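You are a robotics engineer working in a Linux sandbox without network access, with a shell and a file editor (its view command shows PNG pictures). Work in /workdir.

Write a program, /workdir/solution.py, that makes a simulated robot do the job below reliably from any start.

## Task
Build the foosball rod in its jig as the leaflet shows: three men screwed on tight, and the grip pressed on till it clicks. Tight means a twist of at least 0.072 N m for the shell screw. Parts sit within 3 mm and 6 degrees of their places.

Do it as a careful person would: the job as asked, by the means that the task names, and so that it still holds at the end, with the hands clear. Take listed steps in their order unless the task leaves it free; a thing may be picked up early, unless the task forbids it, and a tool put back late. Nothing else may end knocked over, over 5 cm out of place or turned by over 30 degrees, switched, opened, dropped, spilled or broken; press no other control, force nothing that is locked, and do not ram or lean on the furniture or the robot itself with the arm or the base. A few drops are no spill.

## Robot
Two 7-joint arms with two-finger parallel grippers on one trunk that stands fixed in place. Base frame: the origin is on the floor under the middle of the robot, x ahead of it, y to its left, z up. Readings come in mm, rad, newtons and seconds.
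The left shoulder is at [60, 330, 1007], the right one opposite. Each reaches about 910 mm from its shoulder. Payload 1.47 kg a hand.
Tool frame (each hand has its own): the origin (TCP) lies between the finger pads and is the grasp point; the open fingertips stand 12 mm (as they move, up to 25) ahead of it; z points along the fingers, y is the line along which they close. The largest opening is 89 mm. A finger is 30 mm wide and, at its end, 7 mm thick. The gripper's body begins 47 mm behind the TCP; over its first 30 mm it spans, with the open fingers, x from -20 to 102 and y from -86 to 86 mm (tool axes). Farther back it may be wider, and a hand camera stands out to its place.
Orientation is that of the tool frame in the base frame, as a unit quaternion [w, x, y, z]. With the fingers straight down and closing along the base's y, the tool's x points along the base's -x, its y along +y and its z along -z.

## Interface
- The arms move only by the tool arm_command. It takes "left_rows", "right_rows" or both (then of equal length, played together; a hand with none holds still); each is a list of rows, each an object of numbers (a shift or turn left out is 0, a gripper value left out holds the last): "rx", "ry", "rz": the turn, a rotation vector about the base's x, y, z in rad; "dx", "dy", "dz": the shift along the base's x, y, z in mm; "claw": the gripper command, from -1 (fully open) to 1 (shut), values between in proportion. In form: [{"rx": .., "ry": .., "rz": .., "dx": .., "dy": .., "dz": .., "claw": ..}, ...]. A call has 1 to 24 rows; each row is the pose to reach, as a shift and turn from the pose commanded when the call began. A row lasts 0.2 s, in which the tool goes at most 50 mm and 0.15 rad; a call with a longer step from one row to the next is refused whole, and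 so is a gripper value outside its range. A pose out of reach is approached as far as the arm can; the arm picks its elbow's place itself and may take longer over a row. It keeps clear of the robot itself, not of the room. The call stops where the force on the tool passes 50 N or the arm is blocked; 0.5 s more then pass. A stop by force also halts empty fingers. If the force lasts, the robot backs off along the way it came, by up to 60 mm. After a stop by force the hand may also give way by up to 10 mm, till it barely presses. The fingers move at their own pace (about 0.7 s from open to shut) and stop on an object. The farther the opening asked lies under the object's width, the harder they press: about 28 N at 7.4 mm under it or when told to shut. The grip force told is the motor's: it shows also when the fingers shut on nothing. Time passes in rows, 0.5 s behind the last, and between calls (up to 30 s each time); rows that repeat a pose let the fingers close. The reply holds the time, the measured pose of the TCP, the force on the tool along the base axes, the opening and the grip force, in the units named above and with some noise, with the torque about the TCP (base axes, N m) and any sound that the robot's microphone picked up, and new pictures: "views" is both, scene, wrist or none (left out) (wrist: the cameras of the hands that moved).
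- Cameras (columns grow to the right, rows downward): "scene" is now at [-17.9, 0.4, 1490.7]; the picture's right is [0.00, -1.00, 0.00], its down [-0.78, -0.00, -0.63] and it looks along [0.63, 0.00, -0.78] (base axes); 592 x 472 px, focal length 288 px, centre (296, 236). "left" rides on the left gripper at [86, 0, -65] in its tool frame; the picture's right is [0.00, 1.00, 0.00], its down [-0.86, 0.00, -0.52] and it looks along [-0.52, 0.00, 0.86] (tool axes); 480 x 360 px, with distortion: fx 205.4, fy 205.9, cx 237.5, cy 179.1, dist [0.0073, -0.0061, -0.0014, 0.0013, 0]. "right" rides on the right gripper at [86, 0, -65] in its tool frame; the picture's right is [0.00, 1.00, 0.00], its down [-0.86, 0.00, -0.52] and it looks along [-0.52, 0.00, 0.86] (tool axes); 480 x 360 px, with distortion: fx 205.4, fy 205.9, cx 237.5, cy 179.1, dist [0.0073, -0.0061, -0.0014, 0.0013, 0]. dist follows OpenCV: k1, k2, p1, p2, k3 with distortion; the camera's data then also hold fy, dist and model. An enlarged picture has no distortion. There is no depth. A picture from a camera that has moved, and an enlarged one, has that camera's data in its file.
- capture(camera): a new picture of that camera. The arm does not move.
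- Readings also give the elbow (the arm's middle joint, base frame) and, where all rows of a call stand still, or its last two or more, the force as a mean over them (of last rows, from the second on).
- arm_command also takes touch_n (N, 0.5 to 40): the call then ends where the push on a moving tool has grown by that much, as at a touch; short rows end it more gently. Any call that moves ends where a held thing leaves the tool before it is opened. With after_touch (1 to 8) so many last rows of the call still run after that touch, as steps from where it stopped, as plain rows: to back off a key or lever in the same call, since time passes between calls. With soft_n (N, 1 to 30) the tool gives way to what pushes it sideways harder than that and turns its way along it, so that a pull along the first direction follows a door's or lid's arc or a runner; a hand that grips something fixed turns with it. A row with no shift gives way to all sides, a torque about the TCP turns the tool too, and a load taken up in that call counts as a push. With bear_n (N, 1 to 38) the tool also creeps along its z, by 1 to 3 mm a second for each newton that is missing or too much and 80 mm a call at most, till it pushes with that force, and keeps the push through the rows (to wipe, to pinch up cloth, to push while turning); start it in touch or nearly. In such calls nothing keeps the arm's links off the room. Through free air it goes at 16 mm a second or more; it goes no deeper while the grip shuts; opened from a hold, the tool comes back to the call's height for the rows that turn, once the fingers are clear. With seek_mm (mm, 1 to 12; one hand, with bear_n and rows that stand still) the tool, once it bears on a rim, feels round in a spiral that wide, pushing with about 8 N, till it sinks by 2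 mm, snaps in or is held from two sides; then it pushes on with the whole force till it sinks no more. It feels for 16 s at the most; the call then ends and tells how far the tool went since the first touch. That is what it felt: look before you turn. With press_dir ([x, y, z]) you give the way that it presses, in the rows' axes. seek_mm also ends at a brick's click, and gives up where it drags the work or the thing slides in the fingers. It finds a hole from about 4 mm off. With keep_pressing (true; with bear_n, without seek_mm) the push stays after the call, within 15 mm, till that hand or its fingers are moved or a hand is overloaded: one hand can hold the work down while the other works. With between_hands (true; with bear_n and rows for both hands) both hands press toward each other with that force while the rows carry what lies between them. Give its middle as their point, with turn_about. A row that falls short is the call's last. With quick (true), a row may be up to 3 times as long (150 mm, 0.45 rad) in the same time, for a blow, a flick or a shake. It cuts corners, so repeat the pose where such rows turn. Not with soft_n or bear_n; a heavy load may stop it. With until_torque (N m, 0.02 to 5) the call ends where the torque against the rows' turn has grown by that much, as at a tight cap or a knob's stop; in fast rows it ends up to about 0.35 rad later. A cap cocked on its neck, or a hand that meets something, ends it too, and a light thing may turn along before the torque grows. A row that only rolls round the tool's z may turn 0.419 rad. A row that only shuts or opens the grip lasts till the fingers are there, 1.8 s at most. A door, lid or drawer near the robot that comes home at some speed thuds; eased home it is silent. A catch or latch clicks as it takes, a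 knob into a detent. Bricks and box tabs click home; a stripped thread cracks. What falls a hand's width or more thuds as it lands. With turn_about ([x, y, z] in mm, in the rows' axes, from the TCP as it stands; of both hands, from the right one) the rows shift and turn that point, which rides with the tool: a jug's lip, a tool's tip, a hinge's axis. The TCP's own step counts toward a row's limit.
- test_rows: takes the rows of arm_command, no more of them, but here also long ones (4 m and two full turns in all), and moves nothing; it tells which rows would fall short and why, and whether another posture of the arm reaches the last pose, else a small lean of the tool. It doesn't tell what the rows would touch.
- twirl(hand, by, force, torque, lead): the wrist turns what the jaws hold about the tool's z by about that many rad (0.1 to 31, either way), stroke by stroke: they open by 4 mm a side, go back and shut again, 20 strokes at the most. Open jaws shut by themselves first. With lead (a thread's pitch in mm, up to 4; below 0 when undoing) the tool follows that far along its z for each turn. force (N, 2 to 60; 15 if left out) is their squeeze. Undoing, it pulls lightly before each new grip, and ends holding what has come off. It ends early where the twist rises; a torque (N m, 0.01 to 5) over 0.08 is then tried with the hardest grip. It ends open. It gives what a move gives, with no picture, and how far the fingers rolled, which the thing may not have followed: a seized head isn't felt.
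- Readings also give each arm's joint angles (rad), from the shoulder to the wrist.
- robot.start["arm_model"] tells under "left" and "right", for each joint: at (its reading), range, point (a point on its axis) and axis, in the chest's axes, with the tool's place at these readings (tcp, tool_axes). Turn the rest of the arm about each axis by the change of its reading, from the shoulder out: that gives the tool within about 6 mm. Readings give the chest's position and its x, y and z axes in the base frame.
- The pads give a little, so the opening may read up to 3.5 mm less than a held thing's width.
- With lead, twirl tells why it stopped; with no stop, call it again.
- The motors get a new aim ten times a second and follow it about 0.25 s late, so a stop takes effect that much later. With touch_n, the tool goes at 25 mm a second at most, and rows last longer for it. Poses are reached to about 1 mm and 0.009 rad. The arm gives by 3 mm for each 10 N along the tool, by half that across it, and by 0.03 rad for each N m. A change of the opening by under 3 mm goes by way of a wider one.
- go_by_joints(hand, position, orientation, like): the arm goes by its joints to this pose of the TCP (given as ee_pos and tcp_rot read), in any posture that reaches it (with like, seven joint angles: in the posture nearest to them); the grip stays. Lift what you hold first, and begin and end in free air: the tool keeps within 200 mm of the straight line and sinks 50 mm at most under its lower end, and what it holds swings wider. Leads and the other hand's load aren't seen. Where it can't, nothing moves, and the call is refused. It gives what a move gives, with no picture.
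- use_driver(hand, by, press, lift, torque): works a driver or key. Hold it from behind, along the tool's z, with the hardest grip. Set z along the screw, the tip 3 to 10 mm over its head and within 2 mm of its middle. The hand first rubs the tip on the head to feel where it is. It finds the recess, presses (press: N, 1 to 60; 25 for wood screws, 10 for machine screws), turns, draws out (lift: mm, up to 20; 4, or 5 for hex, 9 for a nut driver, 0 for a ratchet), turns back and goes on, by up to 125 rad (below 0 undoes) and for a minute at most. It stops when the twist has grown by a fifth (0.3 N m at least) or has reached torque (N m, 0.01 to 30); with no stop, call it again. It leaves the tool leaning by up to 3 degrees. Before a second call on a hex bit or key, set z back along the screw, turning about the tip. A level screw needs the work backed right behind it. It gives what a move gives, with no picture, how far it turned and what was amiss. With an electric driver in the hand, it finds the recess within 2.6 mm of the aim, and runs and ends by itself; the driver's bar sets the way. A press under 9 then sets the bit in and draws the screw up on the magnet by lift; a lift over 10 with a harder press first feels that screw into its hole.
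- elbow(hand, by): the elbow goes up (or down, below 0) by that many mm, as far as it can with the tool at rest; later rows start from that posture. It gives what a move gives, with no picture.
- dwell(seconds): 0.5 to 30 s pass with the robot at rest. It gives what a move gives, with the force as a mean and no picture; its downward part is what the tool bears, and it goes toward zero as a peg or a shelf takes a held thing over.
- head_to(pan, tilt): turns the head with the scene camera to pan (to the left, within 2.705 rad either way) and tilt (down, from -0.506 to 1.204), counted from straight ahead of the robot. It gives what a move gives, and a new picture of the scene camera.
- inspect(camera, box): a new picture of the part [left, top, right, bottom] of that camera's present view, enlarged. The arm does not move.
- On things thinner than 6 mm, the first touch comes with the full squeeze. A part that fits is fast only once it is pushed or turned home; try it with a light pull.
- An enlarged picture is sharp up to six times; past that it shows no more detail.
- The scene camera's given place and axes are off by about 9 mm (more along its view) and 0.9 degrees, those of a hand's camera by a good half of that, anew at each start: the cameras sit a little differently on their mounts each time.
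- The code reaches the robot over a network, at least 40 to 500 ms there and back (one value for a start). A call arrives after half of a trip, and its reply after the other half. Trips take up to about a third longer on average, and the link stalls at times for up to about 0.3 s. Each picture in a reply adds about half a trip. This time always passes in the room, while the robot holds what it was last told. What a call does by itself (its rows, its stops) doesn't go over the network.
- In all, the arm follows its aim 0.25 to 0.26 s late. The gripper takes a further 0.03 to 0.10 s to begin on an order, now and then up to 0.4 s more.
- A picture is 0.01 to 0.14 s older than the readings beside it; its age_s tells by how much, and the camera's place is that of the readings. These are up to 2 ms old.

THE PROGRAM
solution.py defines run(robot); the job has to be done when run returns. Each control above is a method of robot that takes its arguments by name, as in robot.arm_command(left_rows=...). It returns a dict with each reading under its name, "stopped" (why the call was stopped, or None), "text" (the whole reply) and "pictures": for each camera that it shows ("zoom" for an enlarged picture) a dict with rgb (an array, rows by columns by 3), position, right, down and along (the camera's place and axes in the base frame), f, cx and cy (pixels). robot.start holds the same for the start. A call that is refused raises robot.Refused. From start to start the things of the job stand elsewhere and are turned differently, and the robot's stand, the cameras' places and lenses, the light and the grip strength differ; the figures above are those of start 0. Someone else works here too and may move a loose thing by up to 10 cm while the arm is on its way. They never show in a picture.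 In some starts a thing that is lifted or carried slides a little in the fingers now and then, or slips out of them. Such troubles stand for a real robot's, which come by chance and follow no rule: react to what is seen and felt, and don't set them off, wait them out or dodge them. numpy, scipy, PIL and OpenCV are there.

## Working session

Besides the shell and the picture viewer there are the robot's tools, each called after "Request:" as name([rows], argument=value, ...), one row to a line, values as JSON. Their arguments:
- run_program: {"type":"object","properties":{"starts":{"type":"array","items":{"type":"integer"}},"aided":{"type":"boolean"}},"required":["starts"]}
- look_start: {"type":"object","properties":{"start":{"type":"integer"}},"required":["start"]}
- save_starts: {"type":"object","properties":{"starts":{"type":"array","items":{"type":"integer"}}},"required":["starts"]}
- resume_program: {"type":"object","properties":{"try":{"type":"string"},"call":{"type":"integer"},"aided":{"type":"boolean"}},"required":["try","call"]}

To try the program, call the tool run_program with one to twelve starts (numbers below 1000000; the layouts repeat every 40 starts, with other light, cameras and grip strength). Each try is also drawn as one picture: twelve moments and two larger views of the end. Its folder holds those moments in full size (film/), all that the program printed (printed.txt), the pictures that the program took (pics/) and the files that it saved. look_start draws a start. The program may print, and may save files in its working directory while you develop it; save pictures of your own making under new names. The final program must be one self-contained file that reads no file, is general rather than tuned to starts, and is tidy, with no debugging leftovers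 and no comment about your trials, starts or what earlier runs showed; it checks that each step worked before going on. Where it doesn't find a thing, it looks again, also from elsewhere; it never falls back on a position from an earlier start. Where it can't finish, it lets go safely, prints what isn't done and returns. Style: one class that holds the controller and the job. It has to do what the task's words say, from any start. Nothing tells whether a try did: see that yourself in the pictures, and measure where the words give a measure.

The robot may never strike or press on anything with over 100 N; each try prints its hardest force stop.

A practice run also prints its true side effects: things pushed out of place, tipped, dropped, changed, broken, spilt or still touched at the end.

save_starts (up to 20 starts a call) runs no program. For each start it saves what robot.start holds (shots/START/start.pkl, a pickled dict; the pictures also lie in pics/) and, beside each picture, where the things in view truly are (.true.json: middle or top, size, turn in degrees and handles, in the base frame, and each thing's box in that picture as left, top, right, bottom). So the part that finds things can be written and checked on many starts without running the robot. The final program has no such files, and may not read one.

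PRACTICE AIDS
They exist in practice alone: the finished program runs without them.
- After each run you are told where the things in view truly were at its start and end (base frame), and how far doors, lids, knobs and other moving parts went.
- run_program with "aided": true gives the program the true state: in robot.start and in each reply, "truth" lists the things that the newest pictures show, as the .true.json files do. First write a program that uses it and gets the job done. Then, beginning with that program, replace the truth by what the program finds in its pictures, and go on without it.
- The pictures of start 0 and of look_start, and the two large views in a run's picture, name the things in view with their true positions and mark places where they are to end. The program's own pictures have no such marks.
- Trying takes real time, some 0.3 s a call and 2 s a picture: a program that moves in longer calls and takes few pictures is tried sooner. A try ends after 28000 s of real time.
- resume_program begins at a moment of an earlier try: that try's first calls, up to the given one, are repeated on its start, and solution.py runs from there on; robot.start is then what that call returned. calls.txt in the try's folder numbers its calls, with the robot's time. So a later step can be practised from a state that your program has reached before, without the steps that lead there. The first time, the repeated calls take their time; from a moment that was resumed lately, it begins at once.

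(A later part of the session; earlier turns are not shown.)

View /workdir/dev/m.png

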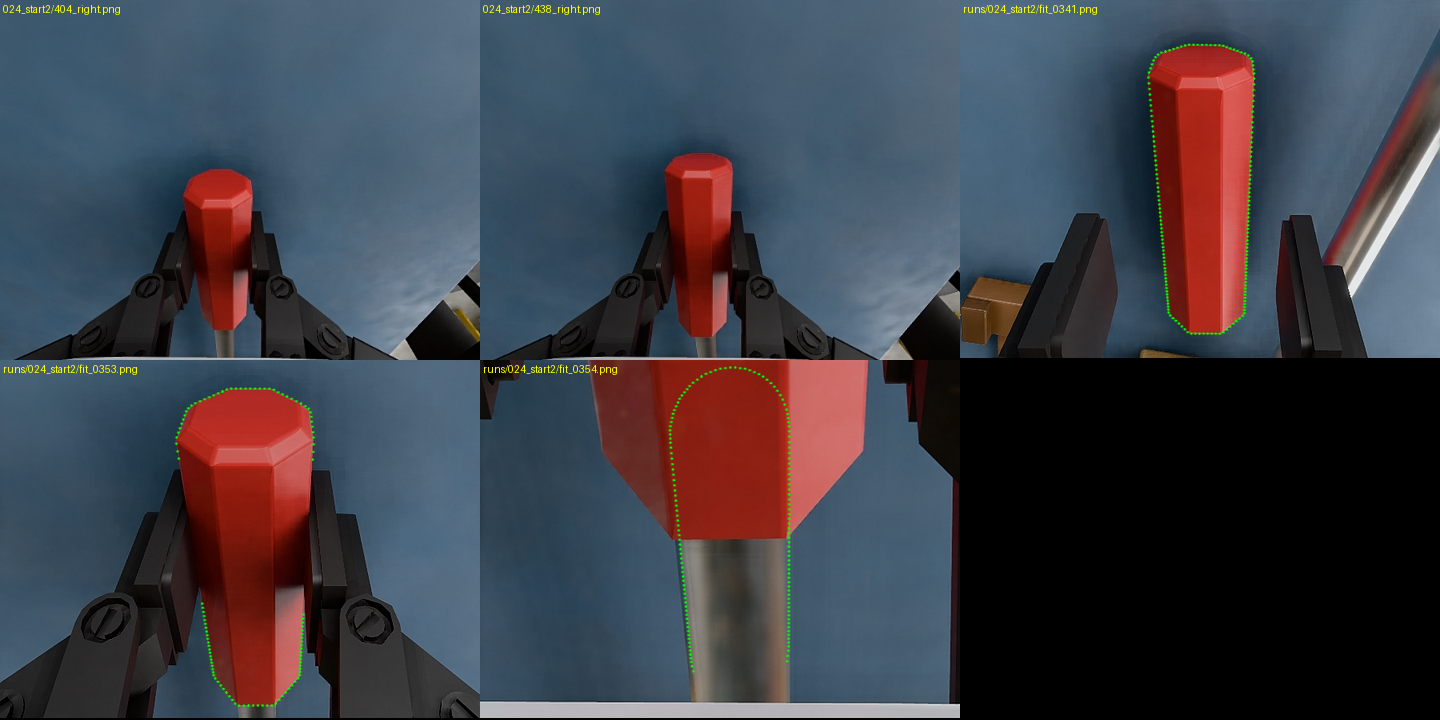

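```bash
cd /workdir; ls; ls dev; wc -l dev/p*.py; cat dev/p1_geo.py
```

```text
dev
pics
runs
shots
solution.py
start0
a1.py
a2.py
a3.py
a4.py
a5.py
a6.py
a7.py
a8.py
base.py
cal26.pkl
devwrap.py
e1.py
e2.py
e3.py
geo.py
lay.py
lg.py
m.png
m1.png
mk.sh
mont.py
off.py
p1_geo.py
p2_models.py
p3_core.py
p4_job.py
r1.py
s1.py
s2.py
s3.py
s4.py
s5.py
s6.py
s7.py
s8.py
s9.py
t1.py
t2.py
t3.py
x1.py
x2.py
x3.py
x4.py
x5.py
x6.py
  324 dev/p1_geo.py
  378 dev/p2_models.py
  339 dev/p3_core.py
  255 dev/p4_job.py
 1296 total
"""Builds the foosball rod: back shells, rod, front shells, screws, grip.

Lengths are in mm, angles in rad. A pose is a 4 x 4 matrix in the base frame.
"""
from itertools import product
from types import SimpleNamespace as Record

import cv2
import numpy as np
from scipy.optimize import least_squares
from scipy.spatial import ConvexHull, cKDTree
from scipy.spatial.transform import Rotation

# ------------------------------------------------------------------ geometry

UP = np.array([0.0, 0.0, 1.0])


def turn(vector):
    return Rotation.from_rotvec(vector).as_matrix()


def turn_vector(matrix):
    return Rotation.from_matrix(matrix).as_rotvec()


def pose(position=(0, 0, 0), rotation=np.eye(3)):
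    matrix = np.eye(4)
    matrix[:3, :3], matrix[:3, 3] = rotation, position
    return matrix


def flat(position, yaw):
    return pose(position, turn(UP * yaw))


def shifted(matrix, shift):
    return pose(matrix[:3, 3] + shift, matrix[:3, :3])


def inverse(matrix):
    return pose(-matrix[:3, :3].T @ matrix[:3, 3], matrix[:3, :3].T)


def apply(matrix, points):
    return np.asarray(points, float) @ matrix[:3, :3].T + matrix[:3, 3]


def yaw_of(matrix):
    return np.arctan2(matrix[1, 0], matrix[0, 0])


def unit(vector):
    return np.asarray(vector, float) / max(np.linalg.norm(vector), 1e-9)


def wrap(angle):
    return (angle + np.pi) % (2 * np.pi) - np.pi


def swing(a, b):
    """The smallest turn, as a vector, that takes direction a to direction b."""
    axis = np.cross(a, b)
    return unit(axis) * np.arctan2(np.linalg.norm(axis), np.dot(a, b))


def tool_axes(heading, lean=(0, 0, 0)):
    """Fingers down, the camera's side toward heading, then leaned by a turn."""
    return turn(lean) @ turn(UP * heading) @ np.diag([1.0, -1.0, -1.0])


def heading_and_lean(rotation):
    lean = swing(-UP, rotation[:3, 2])
    return yaw_of(turn(-lean) @ rotation[:3, :3]), lean


def gap(a, b):
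    """How far two poses lie apart; a turn counts as at an arm of 100 mm."""
    return np.linalg.norm(np.r_[a[:3, 3] - b[:3, 3], 100 * turn_vector(a[:3, :3] @ b[:3, :3].T)])


def corners(x, y, z):
    return np.array([(a, b, c) for a in x for b in y for c in z], float)


def ring(radius, count=16, phase=0.0):
    angles = phase + np.arange(count) * 2 * np.pi / count
    return radius * np.c_[np.cos(angles), np.sin(angles)]


def lathe(profile, count=16, phase=0.0):
    """Points of a body round the x axis, from pairs of (x, radius)."""
    return np.vstack([np.c_[np.full(count, x), ring(r, count, phase)] for x, r in profile])


# ------------------------------------------------------------------- cameras

def make_view(picture, mount_error=np.zeros(6)):
    """A picture with its camera, the camera's mounting error taken out."""
    axes = np.array([picture["right"], picture["down"], picture["along"]]).T
    axes = Rotation.from_matrix(axes).as_matrix()
    return Record(
        picture=picture, rgb=picture["rgb"], hidden=[],
        position=np.array(picture["position"], float) + axes @ mount_error[:3],
        axes=axes @ turn(mount_error[3:]),
        f=np.array([picture["f"], picture.get("fy", picture["f"])]),
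        centre=np.array([picture["cx"], picture["cy"]]) - 0.5,
        dist=np.array(picture.get("dist", np.zeros(5)), float))


def distortion(view, xy):
    k1, k2, p1, p2, _ = view.dist
    x, y = xy[..., 0], xy[..., 1]
    r2 = np.minimum(x * x + y * y, 3.0)
    radial = k1 * r2 + k2 * r2 * r2
    return np.stack([x * radial + 2 * p1 * x * y + p2 * (r2 + 2 * x * x),
                     y * radial + p1 * (r2 + 2 * y * y) + 2 * p2 * x * y], -1)


def project(view, points):
    local = (np.asarray(points, float) - view.position) @ view.axes
    xy = local[..., :2] / np.maximum(local[..., 2:], 1.0)
    if view.dist.any():
        xy = xy + distortion(view, xy)
    return xy * view.f + view.centre


def ray(view, pixel):
    seen = xy = (np.asarray(pixel, float) - view.centre) / view.f
    for _ in range(3):
        xy = seen - distortion(view, xy)
    return np.concatenate([xy, np.ones_like(xy[..., :1])], -1) @ view.axes.T


def at_height(view, pixel, z):
    direction = ray(view, pixel)
    return view.position + direction * ((z - view.position[2]) / direction[..., 2:])


def in_picture(view, pixels, margin=2):
    size = np.array(view.rgb.shape[1::-1])
    return np.all((pixels >= margin) & (pixels <= size - 1 - margin), -1)


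def pixels_per_mm(view, point):
    return view.f[0] / max((np.asarray(point) - view.position) @ view.axes[:, 2], 1.0)


def sample(image, pixels):
    pixels = np.clip(pixels, -1e4, 1e4).astype(np.float32)
    return cv2.remap(image, pixels[..., 0], pixels[..., 1], cv2.INTER_LINEAR,
                     borderMode=cv2.BORDER_REPLICATE)


def plan_grid(frame, half, step):
    """Points on a frame's xy plane: x grows with the columns, y with the rows."""
    x, y = (np.arange(-round(h / step), round(h / step) + 1) * step for h in half)
    x, y = np.meshgrid(x, y)
    return apply(frame, np.stack([x, y, np.zeros_like(x)], -1))


def plan_picture(views, grid):
    """The views' colours on a grid of points, and where any view sees them."""
    colours = np.zeros(grid.shape, np.float32)
    seen = np.zeros(grid.shape[:2], bool)
    for view in views:
        pixels = project(view, grid)
        shown = in_picture(view, pixels, 0) & ~seen
        if view.hidden:
            shown &= sample(silhouette(view, view.hidden), pixels) == 0
        colours[shown] = sample(view.rgb, pixels)[shown]
        seen |= shown
    return colours, seen


def silhouette(view, bodies):
    """The pixels that convex bodies cover."""
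    mask = np.zeros(view.rgb.shape[:2], np.uint8)
    for body in bodies:
        hull = cv2.convexHull(np.round(np.clip(project(view, body), -2e4, 2e4) * 8).astype(np.int32))
        cv2.fillConvexPoly(mask, hull, 255, shift=3)
    return mask


def redness(rgb):
    """High on the red plastic, also under glare; near zero on wood, steel and table."""
    rgb = rgb.astype(np.float32)
    return rgb[..., 0] - 2 * rgb[..., 1] + rgb[..., 2]


def colours_of(rgb):
    return 60 * np.log(rgb.astype(np.float32) + 30)


def whiteness(rgb):
    """High on steel and paper, low on all that is coloured or dark; on a logarithmic scale."""
    return 60 * np.log(rgb.min(-1).astype(np.float32) + 15)


def peak_offset(before, at, after):
    return 0.5 * (before - after) / np.minimum(before - 2 * at + after, -1e-6)


# --------------------------------------------------------------- outline fit

def edge_points(solid, pixels, spacing):
    """Points along a closed chain of corners, with their outward normals."""
    points, normals = [], []
    middle = pixels.mean(0)
    for i in range(len(solid)):
        j = (i + 1) % len(solid)
        along = pixels[j] - pixels[i]
        length = np.linalg.norm(along)
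        if length < 0.3 * spacing:
            continue
        normal = np.array([along[1], -along[0]]) / length
        normal *= np.sign(normal @ (pixels[i] - middle))
        count = int(min(max(1, round(length / spacing)), 80))
        share = (np.arange(count)[:, None] + 0.5) / count
        points.append(solid[i] + share * (solid[j] - solid[i]))
        normals.append(np.tile(normal, (count, 1)))
    if not points:
        return np.zeros((0, 3)), np.zeros((0, 2))
    return np.vstack(points), np.vstack(normals)


def depth_inside(hull, pixels):
    """How far each pixel lies inside a convex polygon (below 0 outside)."""
    along = np.roll(hull, -1, 0) - hull
    normals = np.c_[along[:, 1], -along[:, 0]]
    normals /= np.maximum(np.linalg.norm(normals, axis=1, keepdims=True), 1e-9)
    normals *= np.sign(((hull - hull.mean(0)) * normals).sum(1, keepdims=True))
    return ((hull * normals).sum(1) - pixels @ normals.T).min(1)


def outline(view, model, place):
    """The model's visible border points (its own frame) and their normals in the picture."""
    scale = pixels_per_mm(view, place[:3, 3])
    spacing = max(model.spacing * scale, 2.0)
    hulls = []
    for part in model.parts + model.covers:
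        pixels = project(view, apply(place, part))
        order = cv2.convexHull(pixels.astype(np.float32), returnPoints=False)[:, 0]
        hulls.append((part[order], pixels[order]))
    points, normals = [], []
    for i, (solid, hull) in enumerate(hulls[:len(model.parts)]):
        found, normal = edge_points(solid, hull, spacing)
        pixels = project(view, apply(place, found))
        keep = model.real(found)
        for j, (_, other) in enumerate(hulls):
            if j != i and len(other) > 2:
                keep &= depth_inside(other, pixels + normal * 0.8 * scale) < -0.3 * scale
        points.append(found[keep])
        normals.append(normal[keep])
    for mark in model.marks:
        if (view.position - apply(place, mark[0])) @ place[:3, 2] > 0:
            found, normal = edge_points(mark, project(view, apply(place, mark)), spacing / 2)
            points.append(found)
            normals.append(-normal)
    points, normals = np.vstack(points), np.vstack(normals)
    pixels = project(view, apply(place, points))
    keep = in_picture(view, pixels, 3)
    if view.hidden and len(points):
        keep &= sample(silhouette(view, view.hidden), pixels[None])[0] == 0
    return points[keep], normals[keep]


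def find_edges(image, pixels, normals, reach, least):
    """Along each normal: the offset of the steepest fall of the image, and whether it is clear."""
    steps = np.arange(-int(reach) - 2, int(reach) + 3, dtype=float)
    profiles = sample(image, pixels[:, None] + steps[None, :, None] * normals[:, None])
    fall = (profiles[:, :-2] - profiles[:, 2:]).reshape(len(pixels), len(steps) - 2, -1)
    fall = fall[..., 0] if fall.shape[2] == 1 else np.linalg.norm(fall, axis=2)
    steps = steps[1:-1]
    best = 1 + np.argmax((fall * (1 - 0.4 * np.abs(steps) / steps[-1]))[:, 1:-1], 1)
    before, at, after = (fall[np.arange(len(best)), best + k] for k in (-1, 0, 1))
    clear = (at > least) & (at >= 0.9 * np.maximum(before, after))
    return steps[best] + np.clip(peak_offset(before, at, after), -1, 1), clear


def fit_outline(views, model, guess, freedom, reaches=(4, 2, 1, 0.7)):
    """Fits a model's pose to its borders in the views.

    freedom is the guess's uncertainty along and about the model's own axes.
    Gives the pose and the share of the border that was found where it belongs.
    """
    images = [cv2.GaussianBlur(model.channel(view.rgb), (0, 0), 1.0) for view in views]
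    freedom, change = np.asarray(freedom, float), np.zeros(6)

    def placed(values):
        return guess @ pose(values[:3] * freedom[:3], turn(values[3:] * freedom[3:]))

    share = 0.0
    for reach in reaches:
        place, matches, total = placed(change), [], 0
        for view, image in zip(views, images):
            points, normals = outline(view, model, place)
            if not len(points):
                continue
            scale = pixels_per_mm(view, place[:3, 3])
            pixels = project(view, apply(place, points))
            offsets, clear = find_edges(image, pixels, normals, max(reach * scale, 2), model.contrast)
            targets = pixels + offsets[:, None] * normals
            matches.append((view, points[clear], normals[clear], targets[clear], scale))
            total += len(points)
        if sum(len(match[1]) for match in matches) < 10:
            return place, 0.0

        def misses(values):
            return np.concatenate([
                ((project(view, apply(placed(values), points)) - targets) * normals).sum(1) / scale
                for view, points, normals, targets, scale in matches])

        for _ in range(4):
            miss = misses(change)
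            slope = np.array([(misses(change + 1e-3 * e) - miss) / 1e-3 for e in np.eye(6)]).T
            weight = 1 / (1 + (miss / (0.25 * reach)) ** 2) / 0.4 ** 2
            change -= np.linalg.solve(slope.T @ (slope * weight[:, None]) + np.eye(6),
                                      slope.T @ (miss * weight) + change)
        grain = max(1 / match[4] for match in matches)
        share = np.sum(np.abs(misses(change)) < model.slack + 0.5 * grain) / total
    return placed(change), share
```

```bash
cd /workdir; cat dev/p2_models.py
```

```text
# ------------------------------------------------------- the jig and its parts
# The jig's frame: the origin is on the plate under the rod's axis, at the
# middle nest; x points from the men's feet to their heads, y to the rod's stop.

USUAL_HEIGHT = 760.0  # of the plate above the floor; only a first guess for the search
PLATE_THICK = 18.0
NESTS = (-190.0, 0.0, 190.0)
LABELS = np.array([(-87.0, y, 0.0) for y in NESTS])
LABEL_SIZE = (11.0, 26.0)
STOP_FACE = 451.4
SHELL_THICK = 12.4
HOLE = np.array([-19.0, 0.0, SHELL_THICK])
ROD_LENGTH, ROD_RADIUS = 900.0, 8.0
ROD_ON_REST = np.array([121.0, 0.0, 2.0])
GRIP_LENGTH, GRIP_WIDTH = 110.0, 31.0
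SCREW_LENGTH, HEAD_HEIGHT, HEAD_RADIUS, SHANK_RADIUS = 26.0, 4.0, 4.5, 2.5
TABLE = ((-213.0, 330.0), (-625.0, 625.0))
PLATE = ((-94.0, 56.0), (-245.0, 245.0))
FIXTURES = [  # x range, y range, top
    (*PLATE, 0.0),
    ((-25, 25), (245, 470), 0.0),
    ((-25, 25), (451, 470), 30.0),
    ((106, 136), (-284, 284), -10.0),
    ((100, 142), (256, 284), 6.0),
    ((100, 142), (-284, -256), 6.0),
    ((-164, -132), (72, 198), -4.0),
] + [((-36, 28), (y + a, y + b), 3.5) for y in NESTS for a, b in ((-23.5, -16.5), (16.5, 23.5))]


def half_man(side):
    """The convex pieces of a shell: torso, head, legs and the black foot.

    The origin is on the rod's axis, x points to the head, z from back to front.
    """
    rim = []
    for inset, z in ((0.0, 0.0), (0.0, SHELL_THICK - 0.5), (0.5, SHELL_THICK)):
        for x, y, radius, quarter in ((18.0, 11.05, 5.0, 0), (-27.0, 13.05, 3.0, 1)):
            for angle in (quarter + np.linspace(0, 1, 4)) * np.pi / 2:
                a, b = x + (radius - inset) * np.cos(angle), y + (radius - inset) * np.sin(angle)
                rim += [(a, b, z), (a, -b, z)]
    head = np.vstack([np.c_[ring(11.1 * np.cos(a), 24) + (32.4, 0), np.full(24, 10.5 * np.sin(a))]
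                      for a in np.linspace(0, 1.4, 7)])
    legs = np.vstack([corners([-30], (-10.1, 10.1), (0, 5.3)), corners([-62], (-7.6, 7.6), (0, 5.3))])
    foot = corners((-77, -62), (-11, 11), (0, 6.5))
    return [part * (1, 1, side) for part in (np.array(rim), head, legs, foot)]


def make_model(parts, covers=(), marks=(), real=None, channel=redness, contrast=7.0, spacing=1.5, slack=0.4):
    """parts give the outline, covers only hide it, marks are light patches on the upper face."""
    return Record(parts=list(parts), covers=list(covers), marks=list(marks), channel=channel,
                  contrast=contrast, spacing=spacing, slack=slack,
                  real=real or (lambda points: np.ones(len(points), bool)))


def off_groove(points):
    return (np.abs(points[:, 0]) > 9.5) | (np.abs(points[:, 2]) > 9.5)


def filled(points, step=3.0):
    """A cloud that covers the surface of a convex body."""
    hull = ConvexHull(points)
    cloud = []
    for a, b, c in points[hull.simplices]:
        count = int(max(np.linalg.norm(b - a), np.linalg.norm(c - a), np.linalg.norm(c - b)) / step) + 1
        i, j = np.nonzero(np.add.outer(np.arange(count + 1), np.arange(count + 1)) <= count)
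        cloud.append(a + np.outer(i / count, b - a) + np.outer(j / count, c - a))
    cloud = np.vstack(cloud)
    return cloud[np.unique(np.round(cloud / step * 1.5), axis=0, return_index=True)[1]]


FRONT, BACK = half_man(1), half_man(-1)
STRIPE = np.array([(x, y, SHELL_THICK + 0.1) for x, y in ((0.9, -14.6), (8.1, -14.6), (8.1, 14.6), (0.9, 14.6))])
PEG = np.vstack([np.c_[ring(2.5, 8) + (16, 0), np.full(8, z)] for z in (0, 6)])
OCTAGON = GRIP_WIDTH / 2 / np.cos(np.pi / 8)
GRIP = lathe([(-55, OCTAGON - 2), (-53, OCTAGON), (53, OCTAGON), (55, OCTAGON - 2)], 8, np.pi / 8)
SCREW_HEAD = lathe([(22, HEAD_RADIUS), (24.7, HEAD_RADIUS), (26, 3.4)])
SCREW_SHANK = lathe([(0, 2.0), (0.6, SHANK_RADIUS), (22, SHANK_RADIUS)])
ROD = lathe([(-450, ROD_RADIUS), (450, ROD_RADIUS)], 12)
BUMPER = lathe([(415, 11.5), (440, 11.5)], 24)
DRIVER_TIP, HANDLE_WIDTH = np.array([103.0, 0.0, 0.0]), 33.0
DRIVER = [lathe([(-102, 6), (-100, 12), (-96, 15.5), (-90, 16.6), (-60, 16.6), (-42, 15.8), (-20, 12.6)], 24),
          lathe([(-20, 12.6), (-9, 13.8), (-4, 12.6), (-1, 9.5), (0, 5)], 24),
          lathe([(0, 3), (88, 3), (99, 2.5), (103, 0.6)], 12)]
BODIES = {"back": BACK + [PEG], "front": FRONT, "grip": [GRIP], "screw": [SCREW_HEAD, SCREW_SHANK],
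          "rod": [ROD, BUMPER], "driver": DRIVER}
CLOUDS = {kind: np.vstack([filled(part, 6.0 if kind == "rod" else 3.0) for part in parts])
          for kind, parts in BODIES.items()}
FIXTURE_BODIES = [corners(x, y, (-PLATE_THICK, top)) for x, y, top in FIXTURES]
FIXTURE_CLOUD = np.vstack([filled(body, 5.0) for body in FIXTURE_BODIES])
LEAFLET = np.array([(x, y, z) for x, z in ((0, 0), (145, 0), (145, 268)) for y in (-213, 213)], float)
LEAFLET_CLOUD = filled(LEAFLET, 9.0)
MODELS = {
    "back": make_model(BACK[:3], [BACK[3], PEG], real=off_groove),
    "front": make_model(FRONT[:3], [FRONT[3]], [STRIPE], real=off_groove),
    "grip": make_model([GRIP]),
    "screw": make_model([SCREW_HEAD, SCREW_SHANK], channel=whiteness, contrast=8.0, spacing=0.8),
    "driver": make_model(DRIVER, channel=colours_of, contrast=6.0, slack=1.0),
}
MODELS["bumper"] = make_model([BUMPER, lathe([(440, ROD_RADIUS), (449, ROD_RADIUS), (450, 7)], 24)],
                              [lathe([(300, ROD_RADIUS), (415, ROD_RADIUS)], 24)], channel=colours_of, contrast=6.0)
STANDING = turn((0, -np.pi / 2, 0))
LYING = pose((0, 0, 0), turn((0, -0.09, 0)))
RESTING_HEIGHT = {"back": SHELL_THICK, "front": 0.0, "grip": GRIP_WIDTH / 2}


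def middle_of(thing):
    return apply(thing.pose, CLOUDS[thing.kind].mean(0))


def is_standing(place):
    return place[2, 0] > 0.9


# ------------------------------------------------------------------- the robot

HANDS = ("left", "right")
SIDE = {"left": 1.0, "right": -1.0}
CAMERAS = HANDS + ("scene",)
SHOULDER = {hand: np.array([60.0, 330.0 * SIDE[hand], 1007.0]) for hand in HANDS}
PARKING = {hand: np.array([300.0, 560.0 * SIDE[hand], 1060.0]) for hand in HANDS}
FULL_OPENING = 89.0
SWING_SAG = 50.0
FINGER_MARGIN = np.array([[-1.0], [1.0]])
WRIST_BACK, WRIST_ASIDE, ARM_REACH = 247.0, 76.0, 637.0


def make_row(start, goal, opening=None):
    values = np.r_[goal[:3, 3] - start[:3, 3], turn_vector(goal[:3, :3] @ start[:3, :3].T)]
    row = dict(zip(("dx", "dy", "dz", "rx", "ry", "rz"), values.tolist()))
    if opening is not None:
        row["claw"] = float(1 - 2 * opening / FULL_OPENING)
    return row


def finger_reach(opening):
    """How far the fingertips stand ahead of the TCP."""
    return np.interp(opening, [0, 16, 32, 45, 60, 75, 89], [24.6, 25.3, 24.8, 23.7, 21.3, 17.5, 12.4])


def finger_boxes(opening):
    """Low and high corners of the boxes that hold the fingers, in the tool's frame."""
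    tip, inner = finger_reach(opening), opening / 2
    boxes = []
    for width, thick, start, end in ((15, 7, 0, 38), (9, 13, 8, 38), (12, 24, 34, 75)):
        for side in (-1, 1):
            y = sorted((side * inner, side * (inner + thick)))
            boxes.append(((-width, y[0], tip - end), (width, y[1], tip - start)))
    return np.array(boxes, float)


def hand_boxes(opening):
    body = [((-22, -60, -80), (22, 60, -40)), ((-45, -45, -260), (45, 45, -75)),
            ((20, -45, -110), (110, 45, -47))]
    return np.concatenate([finger_boxes(opening), body])


def box_corners(box):
    return corners(*np.transpose(box))


def box_clearance(boxes, points):
    """The least distance from the points to the boxes; below 0 where one is inside."""
    if not len(points):
        return 99.0
    beyond = np.maximum(boxes[:, None, 0] - points, points - boxes[:, None, 1])
    return float((np.linalg.norm(np.maximum(beyond, 0), axis=2) + np.minimum(beyond.max(2), 0)).min())


# ---------------------------------------------------------------- recognition

def find_label(view, frame, window, step):
    """The pixel at the middle of the FOOT label that lies near the frame's origin, or None."""
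    half = np.array(LABEL_SIZE) / 2
    size, rim = np.round(2 * half[::-1] / step).astype(int), int(round(1.5 / step))
    pattern = np.zeros(size + 2 * rim, np.float32)
    pattern[rim:-rim, rim:-rim] = 1
    matches = []
    for height in np.arange(-(window // 8), window // 8 + 1) * 6:
        grid = plan_grid(shifted(frame, UP * height), half + window + 3, step)
        colours, seen = plan_picture([view], grid)
        white = cv2.morphologyEx(colours.min(2), cv2.MORPH_CLOSE, np.ones((rim * 3 // 4 * 2 + 1,) * 2, np.uint8))
        _, score, _, (column, row) = cv2.minMaxLoc(cv2.matchTemplate(white, pattern, cv2.TM_CCOEFF_NORMED))
        if seen[row:row + pattern.shape[0], column:column + pattern.shape[1]].all():
            matches.append((score, grid[0, 0], white, column + rim, row + rim))
    if not matches or max(match[0] for match in matches) < 0.65:
        return None
    _, origin, white, column, row = max(matches, key=lambda match: match[0])

    def edge(profile, guess):
        """Where the profile falls fastest near the guess."""
        fall = -np.gradient(cv2.GaussianBlur(profile[None], (0, 0), 1.0)[0])
        low = max(guess - rim + 1, 1)
        k = low + int(np.argmax(fall[low:min(guess + rim - 1, len(fall) - 1)]))
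        return step * (k + np.clip(peak_offset(*fall[k - 1:k + 2]), -1, 1))

    # The label's near edge is not used: the plate's bright rim runs beside it.
    x = edge(white[row + rim // 2:row + size[0] - rim // 2].mean(0), column + size[1]) - half[0]
    along = white[:, column + rim:column + size[1] - rim].mean(1)
    first, last = edge(-along, row), edge(along, row + size[0])
    if abs(last - first - LABEL_SIZE[1]) > 1.0 + 1.5 / pixels_per_mm(view, frame[:3, 3]):
        return None
    return project(view, origin + frame[:3, :3] @ (x, (first + last) / 2, 0))


def turned_patterns(pattern, count, span=2 * np.pi):
    """A square pattern turned about its middle, with each turn's angle."""
    middle = (pattern.shape[0] - 1) / 2
    for angle in (np.arange(count) - count // 2) * span / count:
        matrix = cv2.getRotationMatrix2D((middle, middle), -np.degrees(angle), 1.0)
        yield angle, cv2.warpAffine(pattern, matrix, pattern.shape)


def best_matches(image, pattern, count, span=2 * np.pi):
    """For each pixel the best score of the turned pattern there, and that turn."""
    best, angles = np.full(image.shape, -np.inf, np.float32), np.zeros(image.shape)
    for angle, turned in turned_patterns(pattern, count, span):
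        score = cv2.filter2D(image, -1, turned, borderType=cv2.BORDER_CONSTANT)
        angles[score > best] = angle
        best = np.maximum(best, score)
    return best, angles


def footprint(parts, radius, step, margin, holes=()):
    """A pattern that sums to 1 on the parts' plan and counts a margin round it against it."""
    size = int(radius / step)
    mask = np.zeros((2 * size + 1, 2 * size + 1), np.uint8)
    for value, bodies in ((1, parts), (0, holes)):
        for body in bodies:
            hull = cv2.convexHull(np.round((body[:, :2] / step + size) * 16).astype(np.int32))
            cv2.fillConvexPoly(mask, hull, value, shift=4)
    around = cv2.dilate(mask, np.ones((3, 3), np.uint8), iterations=round(margin / step)) - mask
    return (mask / mask.sum() - 0.5 * around / around.sum()).astype(np.float32)


def find_jig(view, height):
    """A first pose of the jig, from its wooden outline in the scene picture."""
    step = 4.0
    grid = plan_grid(flat((650, 0, height), 0), (500, 900), step)
    colours, _ = plan_picture([view], grid)
    red, green, blue = np.moveaxis(colours, 2, 0)
    wood = ((green > 1.25 * blue) & (red > green) & (red < 1.7 * green) & (green > 50)).astype(np.float32)
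    pattern = footprint([corners(x, y, [0]) for x, y, _ in FIXTURES[:2]], 500, step, 16)
    score, angles = best_matches(wood, pattern, 41, 1.2)
    best = np.unravel_index(np.argmax(score), score.shape)
    return flat(grid[best], angles[best]) if score[best] > 0.45 else None


def has_stripe(views, place):
    points = apply(place, corners((3, 4.5, 6), np.linspace(-10, 10, 6), [SHELL_THICK]))
    beside = apply(place, corners((-9, -6), np.linspace(-10, 10, 6), [SHELL_THICK]))
    stripe, seen = plan_picture(views, points[None])
    face, face_seen = plan_picture(views, beside[None])
    if not (seen.any() and face_seen.any()):
        return False
    return bool(np.median(stripe[seen][:, 1]) > 1.2 * np.median(face[face_seen][:, 1]) + 15
                and np.median(redness(stripe)[seen]) < 0.5 * np.median(redness(face)[face_seen]))


def find_red_parts(views, frame, half, support):
    """The shells and grips that lie round a frame's origin; support gives the height under a point."""
    step = 2.0
    grid = plan_grid(shifted(frame, UP * 8), half, step)
    colours, _ = plan_picture(views, grid)
    red = np.clip((redness(colours) - 15) / 25, 0, 1) * (colours[..., 1] - colours[..., 2] < 0.22 * colours[..., 0])
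    red = red.astype(np.float32)
    guesses = []
    for shape, parts in (("shell", BACK[:3]), ("grip", [GRIP])):
        score, angles = best_matches(red, footprint(parts, 76, step, 8), 36)
        peaks = (score > 0.5) & (score == cv2.dilate(score, np.ones((9, 9), np.uint8)))
        guesses += [(score[i], shape, grid[i], angles[i] + yaw_of(frame)) for i in zip(*np.nonzero(peaks))]
    found = []
    for _, shape, point, yaw in sorted(guesses, key=lambda guess: -guess[0])[:40]:
        body = apply(flat(point, yaw), (-5, 0, 0))
        if any(thing.share > 0.8 and thing.tree.query(body)[0] < 14 for thing in found):
            continue
        showing = [view for view in views if in_picture(view, project(view, point), -20)]
        for kind in ("grip",) if shape == "grip" else ("back", "front"):
            z = support(point) + RESTING_HEIGHT[kind]
            middle = z + (SHELL_THICK / 2 - RESTING_HEIGHT[kind]) * (shape == "shell")
            start = at_height(showing[0], project(showing[0], point), middle) if showing else point
            place, share = fit_outline(showing, MODELS[kind], flat((*start[:2], z), yaw),
                                       (10, 10, 0.1, 0.001, 0.001, 0.2), (7, 4, 2, 1))
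            if share > 0.5 and (kind == "grip" or has_stripe(showing, flat(
                    (*place[:2, 3], support(point)), yaw_of(place))) == (kind == "front")):
                found.append(Record(kind=kind, pose=place, share=share, tree=cKDTree(apply(place, CLOUDS[kind]))))
    things = []
    for thing in sorted(found, key=lambda thing: -thing.share):
        core = apply(thing.pose, [(x, 0, 0) for x in (-40, -20, 0, 20)])
        if all(np.sum(other.tree.query(core)[0] < 16) < 2 for other in things):
            things.append(thing)
    return [Record(kind=thing.kind, pose=thing.pose, share=thing.share, done=False) for thing in things]


def bodies_of(kind, place):
    return [apply(place, body) for body in BODIES[kind]]


def fit_screw(view, blob, floor):
    """The pose of a standing or lying screw that covers a patch of pixels best, and how well."""
    pixels = np.argwhere(blob)[:, ::-1]
    points = at_height(view, pixels, floor + 3)
    axis = np.linalg.svd(points - points.mean(0), full_matrices=False)[2][0]
    guesses = [(pose(at_height(view, pixels.mean(0), floor + 16) - UP * 16, STANDING),
                (0.01, 1.5, 1.5, 0.001, 0.001, 0.001), 0.08)]
    for way in (axis, -axis):
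        lying = flat(points.mean(0) - 14.5 * way - UP * 0.5, np.arctan2(way[1], way[0])) @ LYING
        guesses.append((lying, (2, 2, 0.01, 0.001, 0.001, 0.15), 0.0))
    fits = []
    for guess, freedom, bonus in guesses:
        place, _ = fit_outline([view], MODELS["screw"], guess, freedom, (1.5, 1))
        cover = silhouette(view, bodies_of("screw", place)) > 0
        fits.append((place, np.sum(cover & blob) / np.sum(cover | blob) + bonus))
    return max(fits, key=lambda fit: fit[1])


def find_screws(views, frame, half, support, known):
    """The screws round a frame's origin, the likeliest first; known are the bodies of other things."""
    found = []
    for view in views:
        scale = pixels_per_mm(view, at_height(view, np.array(view.rgb.shape[1::-1]) / 2, frame[2, 3]))
        white = cv2.GaussianBlur(whiteness(view.rgb), (0, 0), 0.5 * scale)
        wide, narrow = (cv2.getStructuringElement(cv2.MORPH_ELLIPSE, (round(radius * scale) * 2 + 1,) * 2)
                        for radius in (7, 2))
        relief = cv2.morphologyEx(cv2.morphologyEx(white, cv2.MORPH_CLOSE, narrow), cv2.MORPH_TOPHAT, wide)
        bright = (relief > np.maximum(22, 0.5 * cv2.dilate(relief, narrow))).astype(np.uint8)
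        bright[silhouette(view, view.hidden + known) > 0] = 0
        _, labels, stats, middles = cv2.connectedComponentsWithStats(bright)
        areas = stats[:, cv2.CC_STAT_AREA] / scale ** 2
        for label in np.nonzero((areas > 30) & (areas < 320))[0]:
            point, blob = at_height(view, middles[label], frame[2, 3] + 10), labels == label
            if np.any(np.abs(apply(inverse(frame), point)[:2]) > half):
                continue
            mask = blob.astype(np.uint8)
            around = cv2.dilate(mask, wide) > cv2.dilate(mask, narrow)
            red, _, blue = view.rgb[blob].mean(0)
            if red < 1.6 * blue and np.percentile(white[around], 80) < np.median(white[blob]) - 25:
                place, share = fit_screw(view, blob, support(point))
                if share > 0.45:
                    found.append(Record(kind="screw", pose=place, share=share, done=False))
    screws = []
    for screw in sorted(found, key=lambda screw: -screw.share):
        if all(np.linalg.norm(middle_of(screw) - middle_of(other)) > 9 for other in screws):
            screws.append(screw)
    return screws


def off_table(views, grid, size):
    """Where a patch of at least this many cells lacks the table's tint."""
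    colours, seen = plan_picture(views, grid)
    tint = np.log((colours[..., 2] + 8) / (colours[..., 0] + 8))
    odd = seen & (tint < 0.4 * np.percentile(tint[seen], 70))
    return cv2.morphologyEx(odd.astype(np.uint8), cv2.MORPH_OPEN, np.ones((size, size), np.uint8)) > 0


def find_leaflet(views, table):
    """The pose of the leaflet's stand behind the rod's rest, from its lower edge, or None."""
    grid = plan_grid(table @ pose((246, 0, 0)), (84, 450), 3.0)
    paper = off_table(views, grid, 7)
    rows = max(np.split(np.arange(len(paper)), np.nonzero(paper.sum(1) < 8)[0]), key=len)[1:]
    if len(rows) < 100:
        return None
    edge = apply(inverse(table), grid[rows, paper[rows].argmax(1)])
    inner = edge[len(edge) // 5:-len(edge) // 5]
    slope, offset = np.polyfit(inner[:, 1], inner[:, 0], 1)
    along = edge[edge[:, 0] < offset + slope * edge[:, 1] + 12, 1]
    half = LEAFLET[:, 1].max() / np.hypot(1, slope)
    y = along.max() - half if slope > 0 else along.min() + half
    return table @ flat((offset + slope * y, y, 0), -np.arctan(slope))


def find_clutter(views, table, known):
    """Points of whatever else lies on the table, such as the screwdriver."""
    height = 32.0
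    grid = plan_grid(table @ pose((*np.mean(TABLE, 1), height / 2)), np.ptp(TABLE, axis=1) / 2 - 12, 3.0)
    margin = corners((-5, 5), (-5, 5), [0])
    grown = [(body[:, None] + margin).reshape(-1, 3) for body in known]
    points = grid[off_table([Record(**{**vars(view), "hidden": grown}) for view in views], grid, 4)]
    return np.vstack([points + UP * z for z in (-height / 4, height / 8, height / 2)])
```

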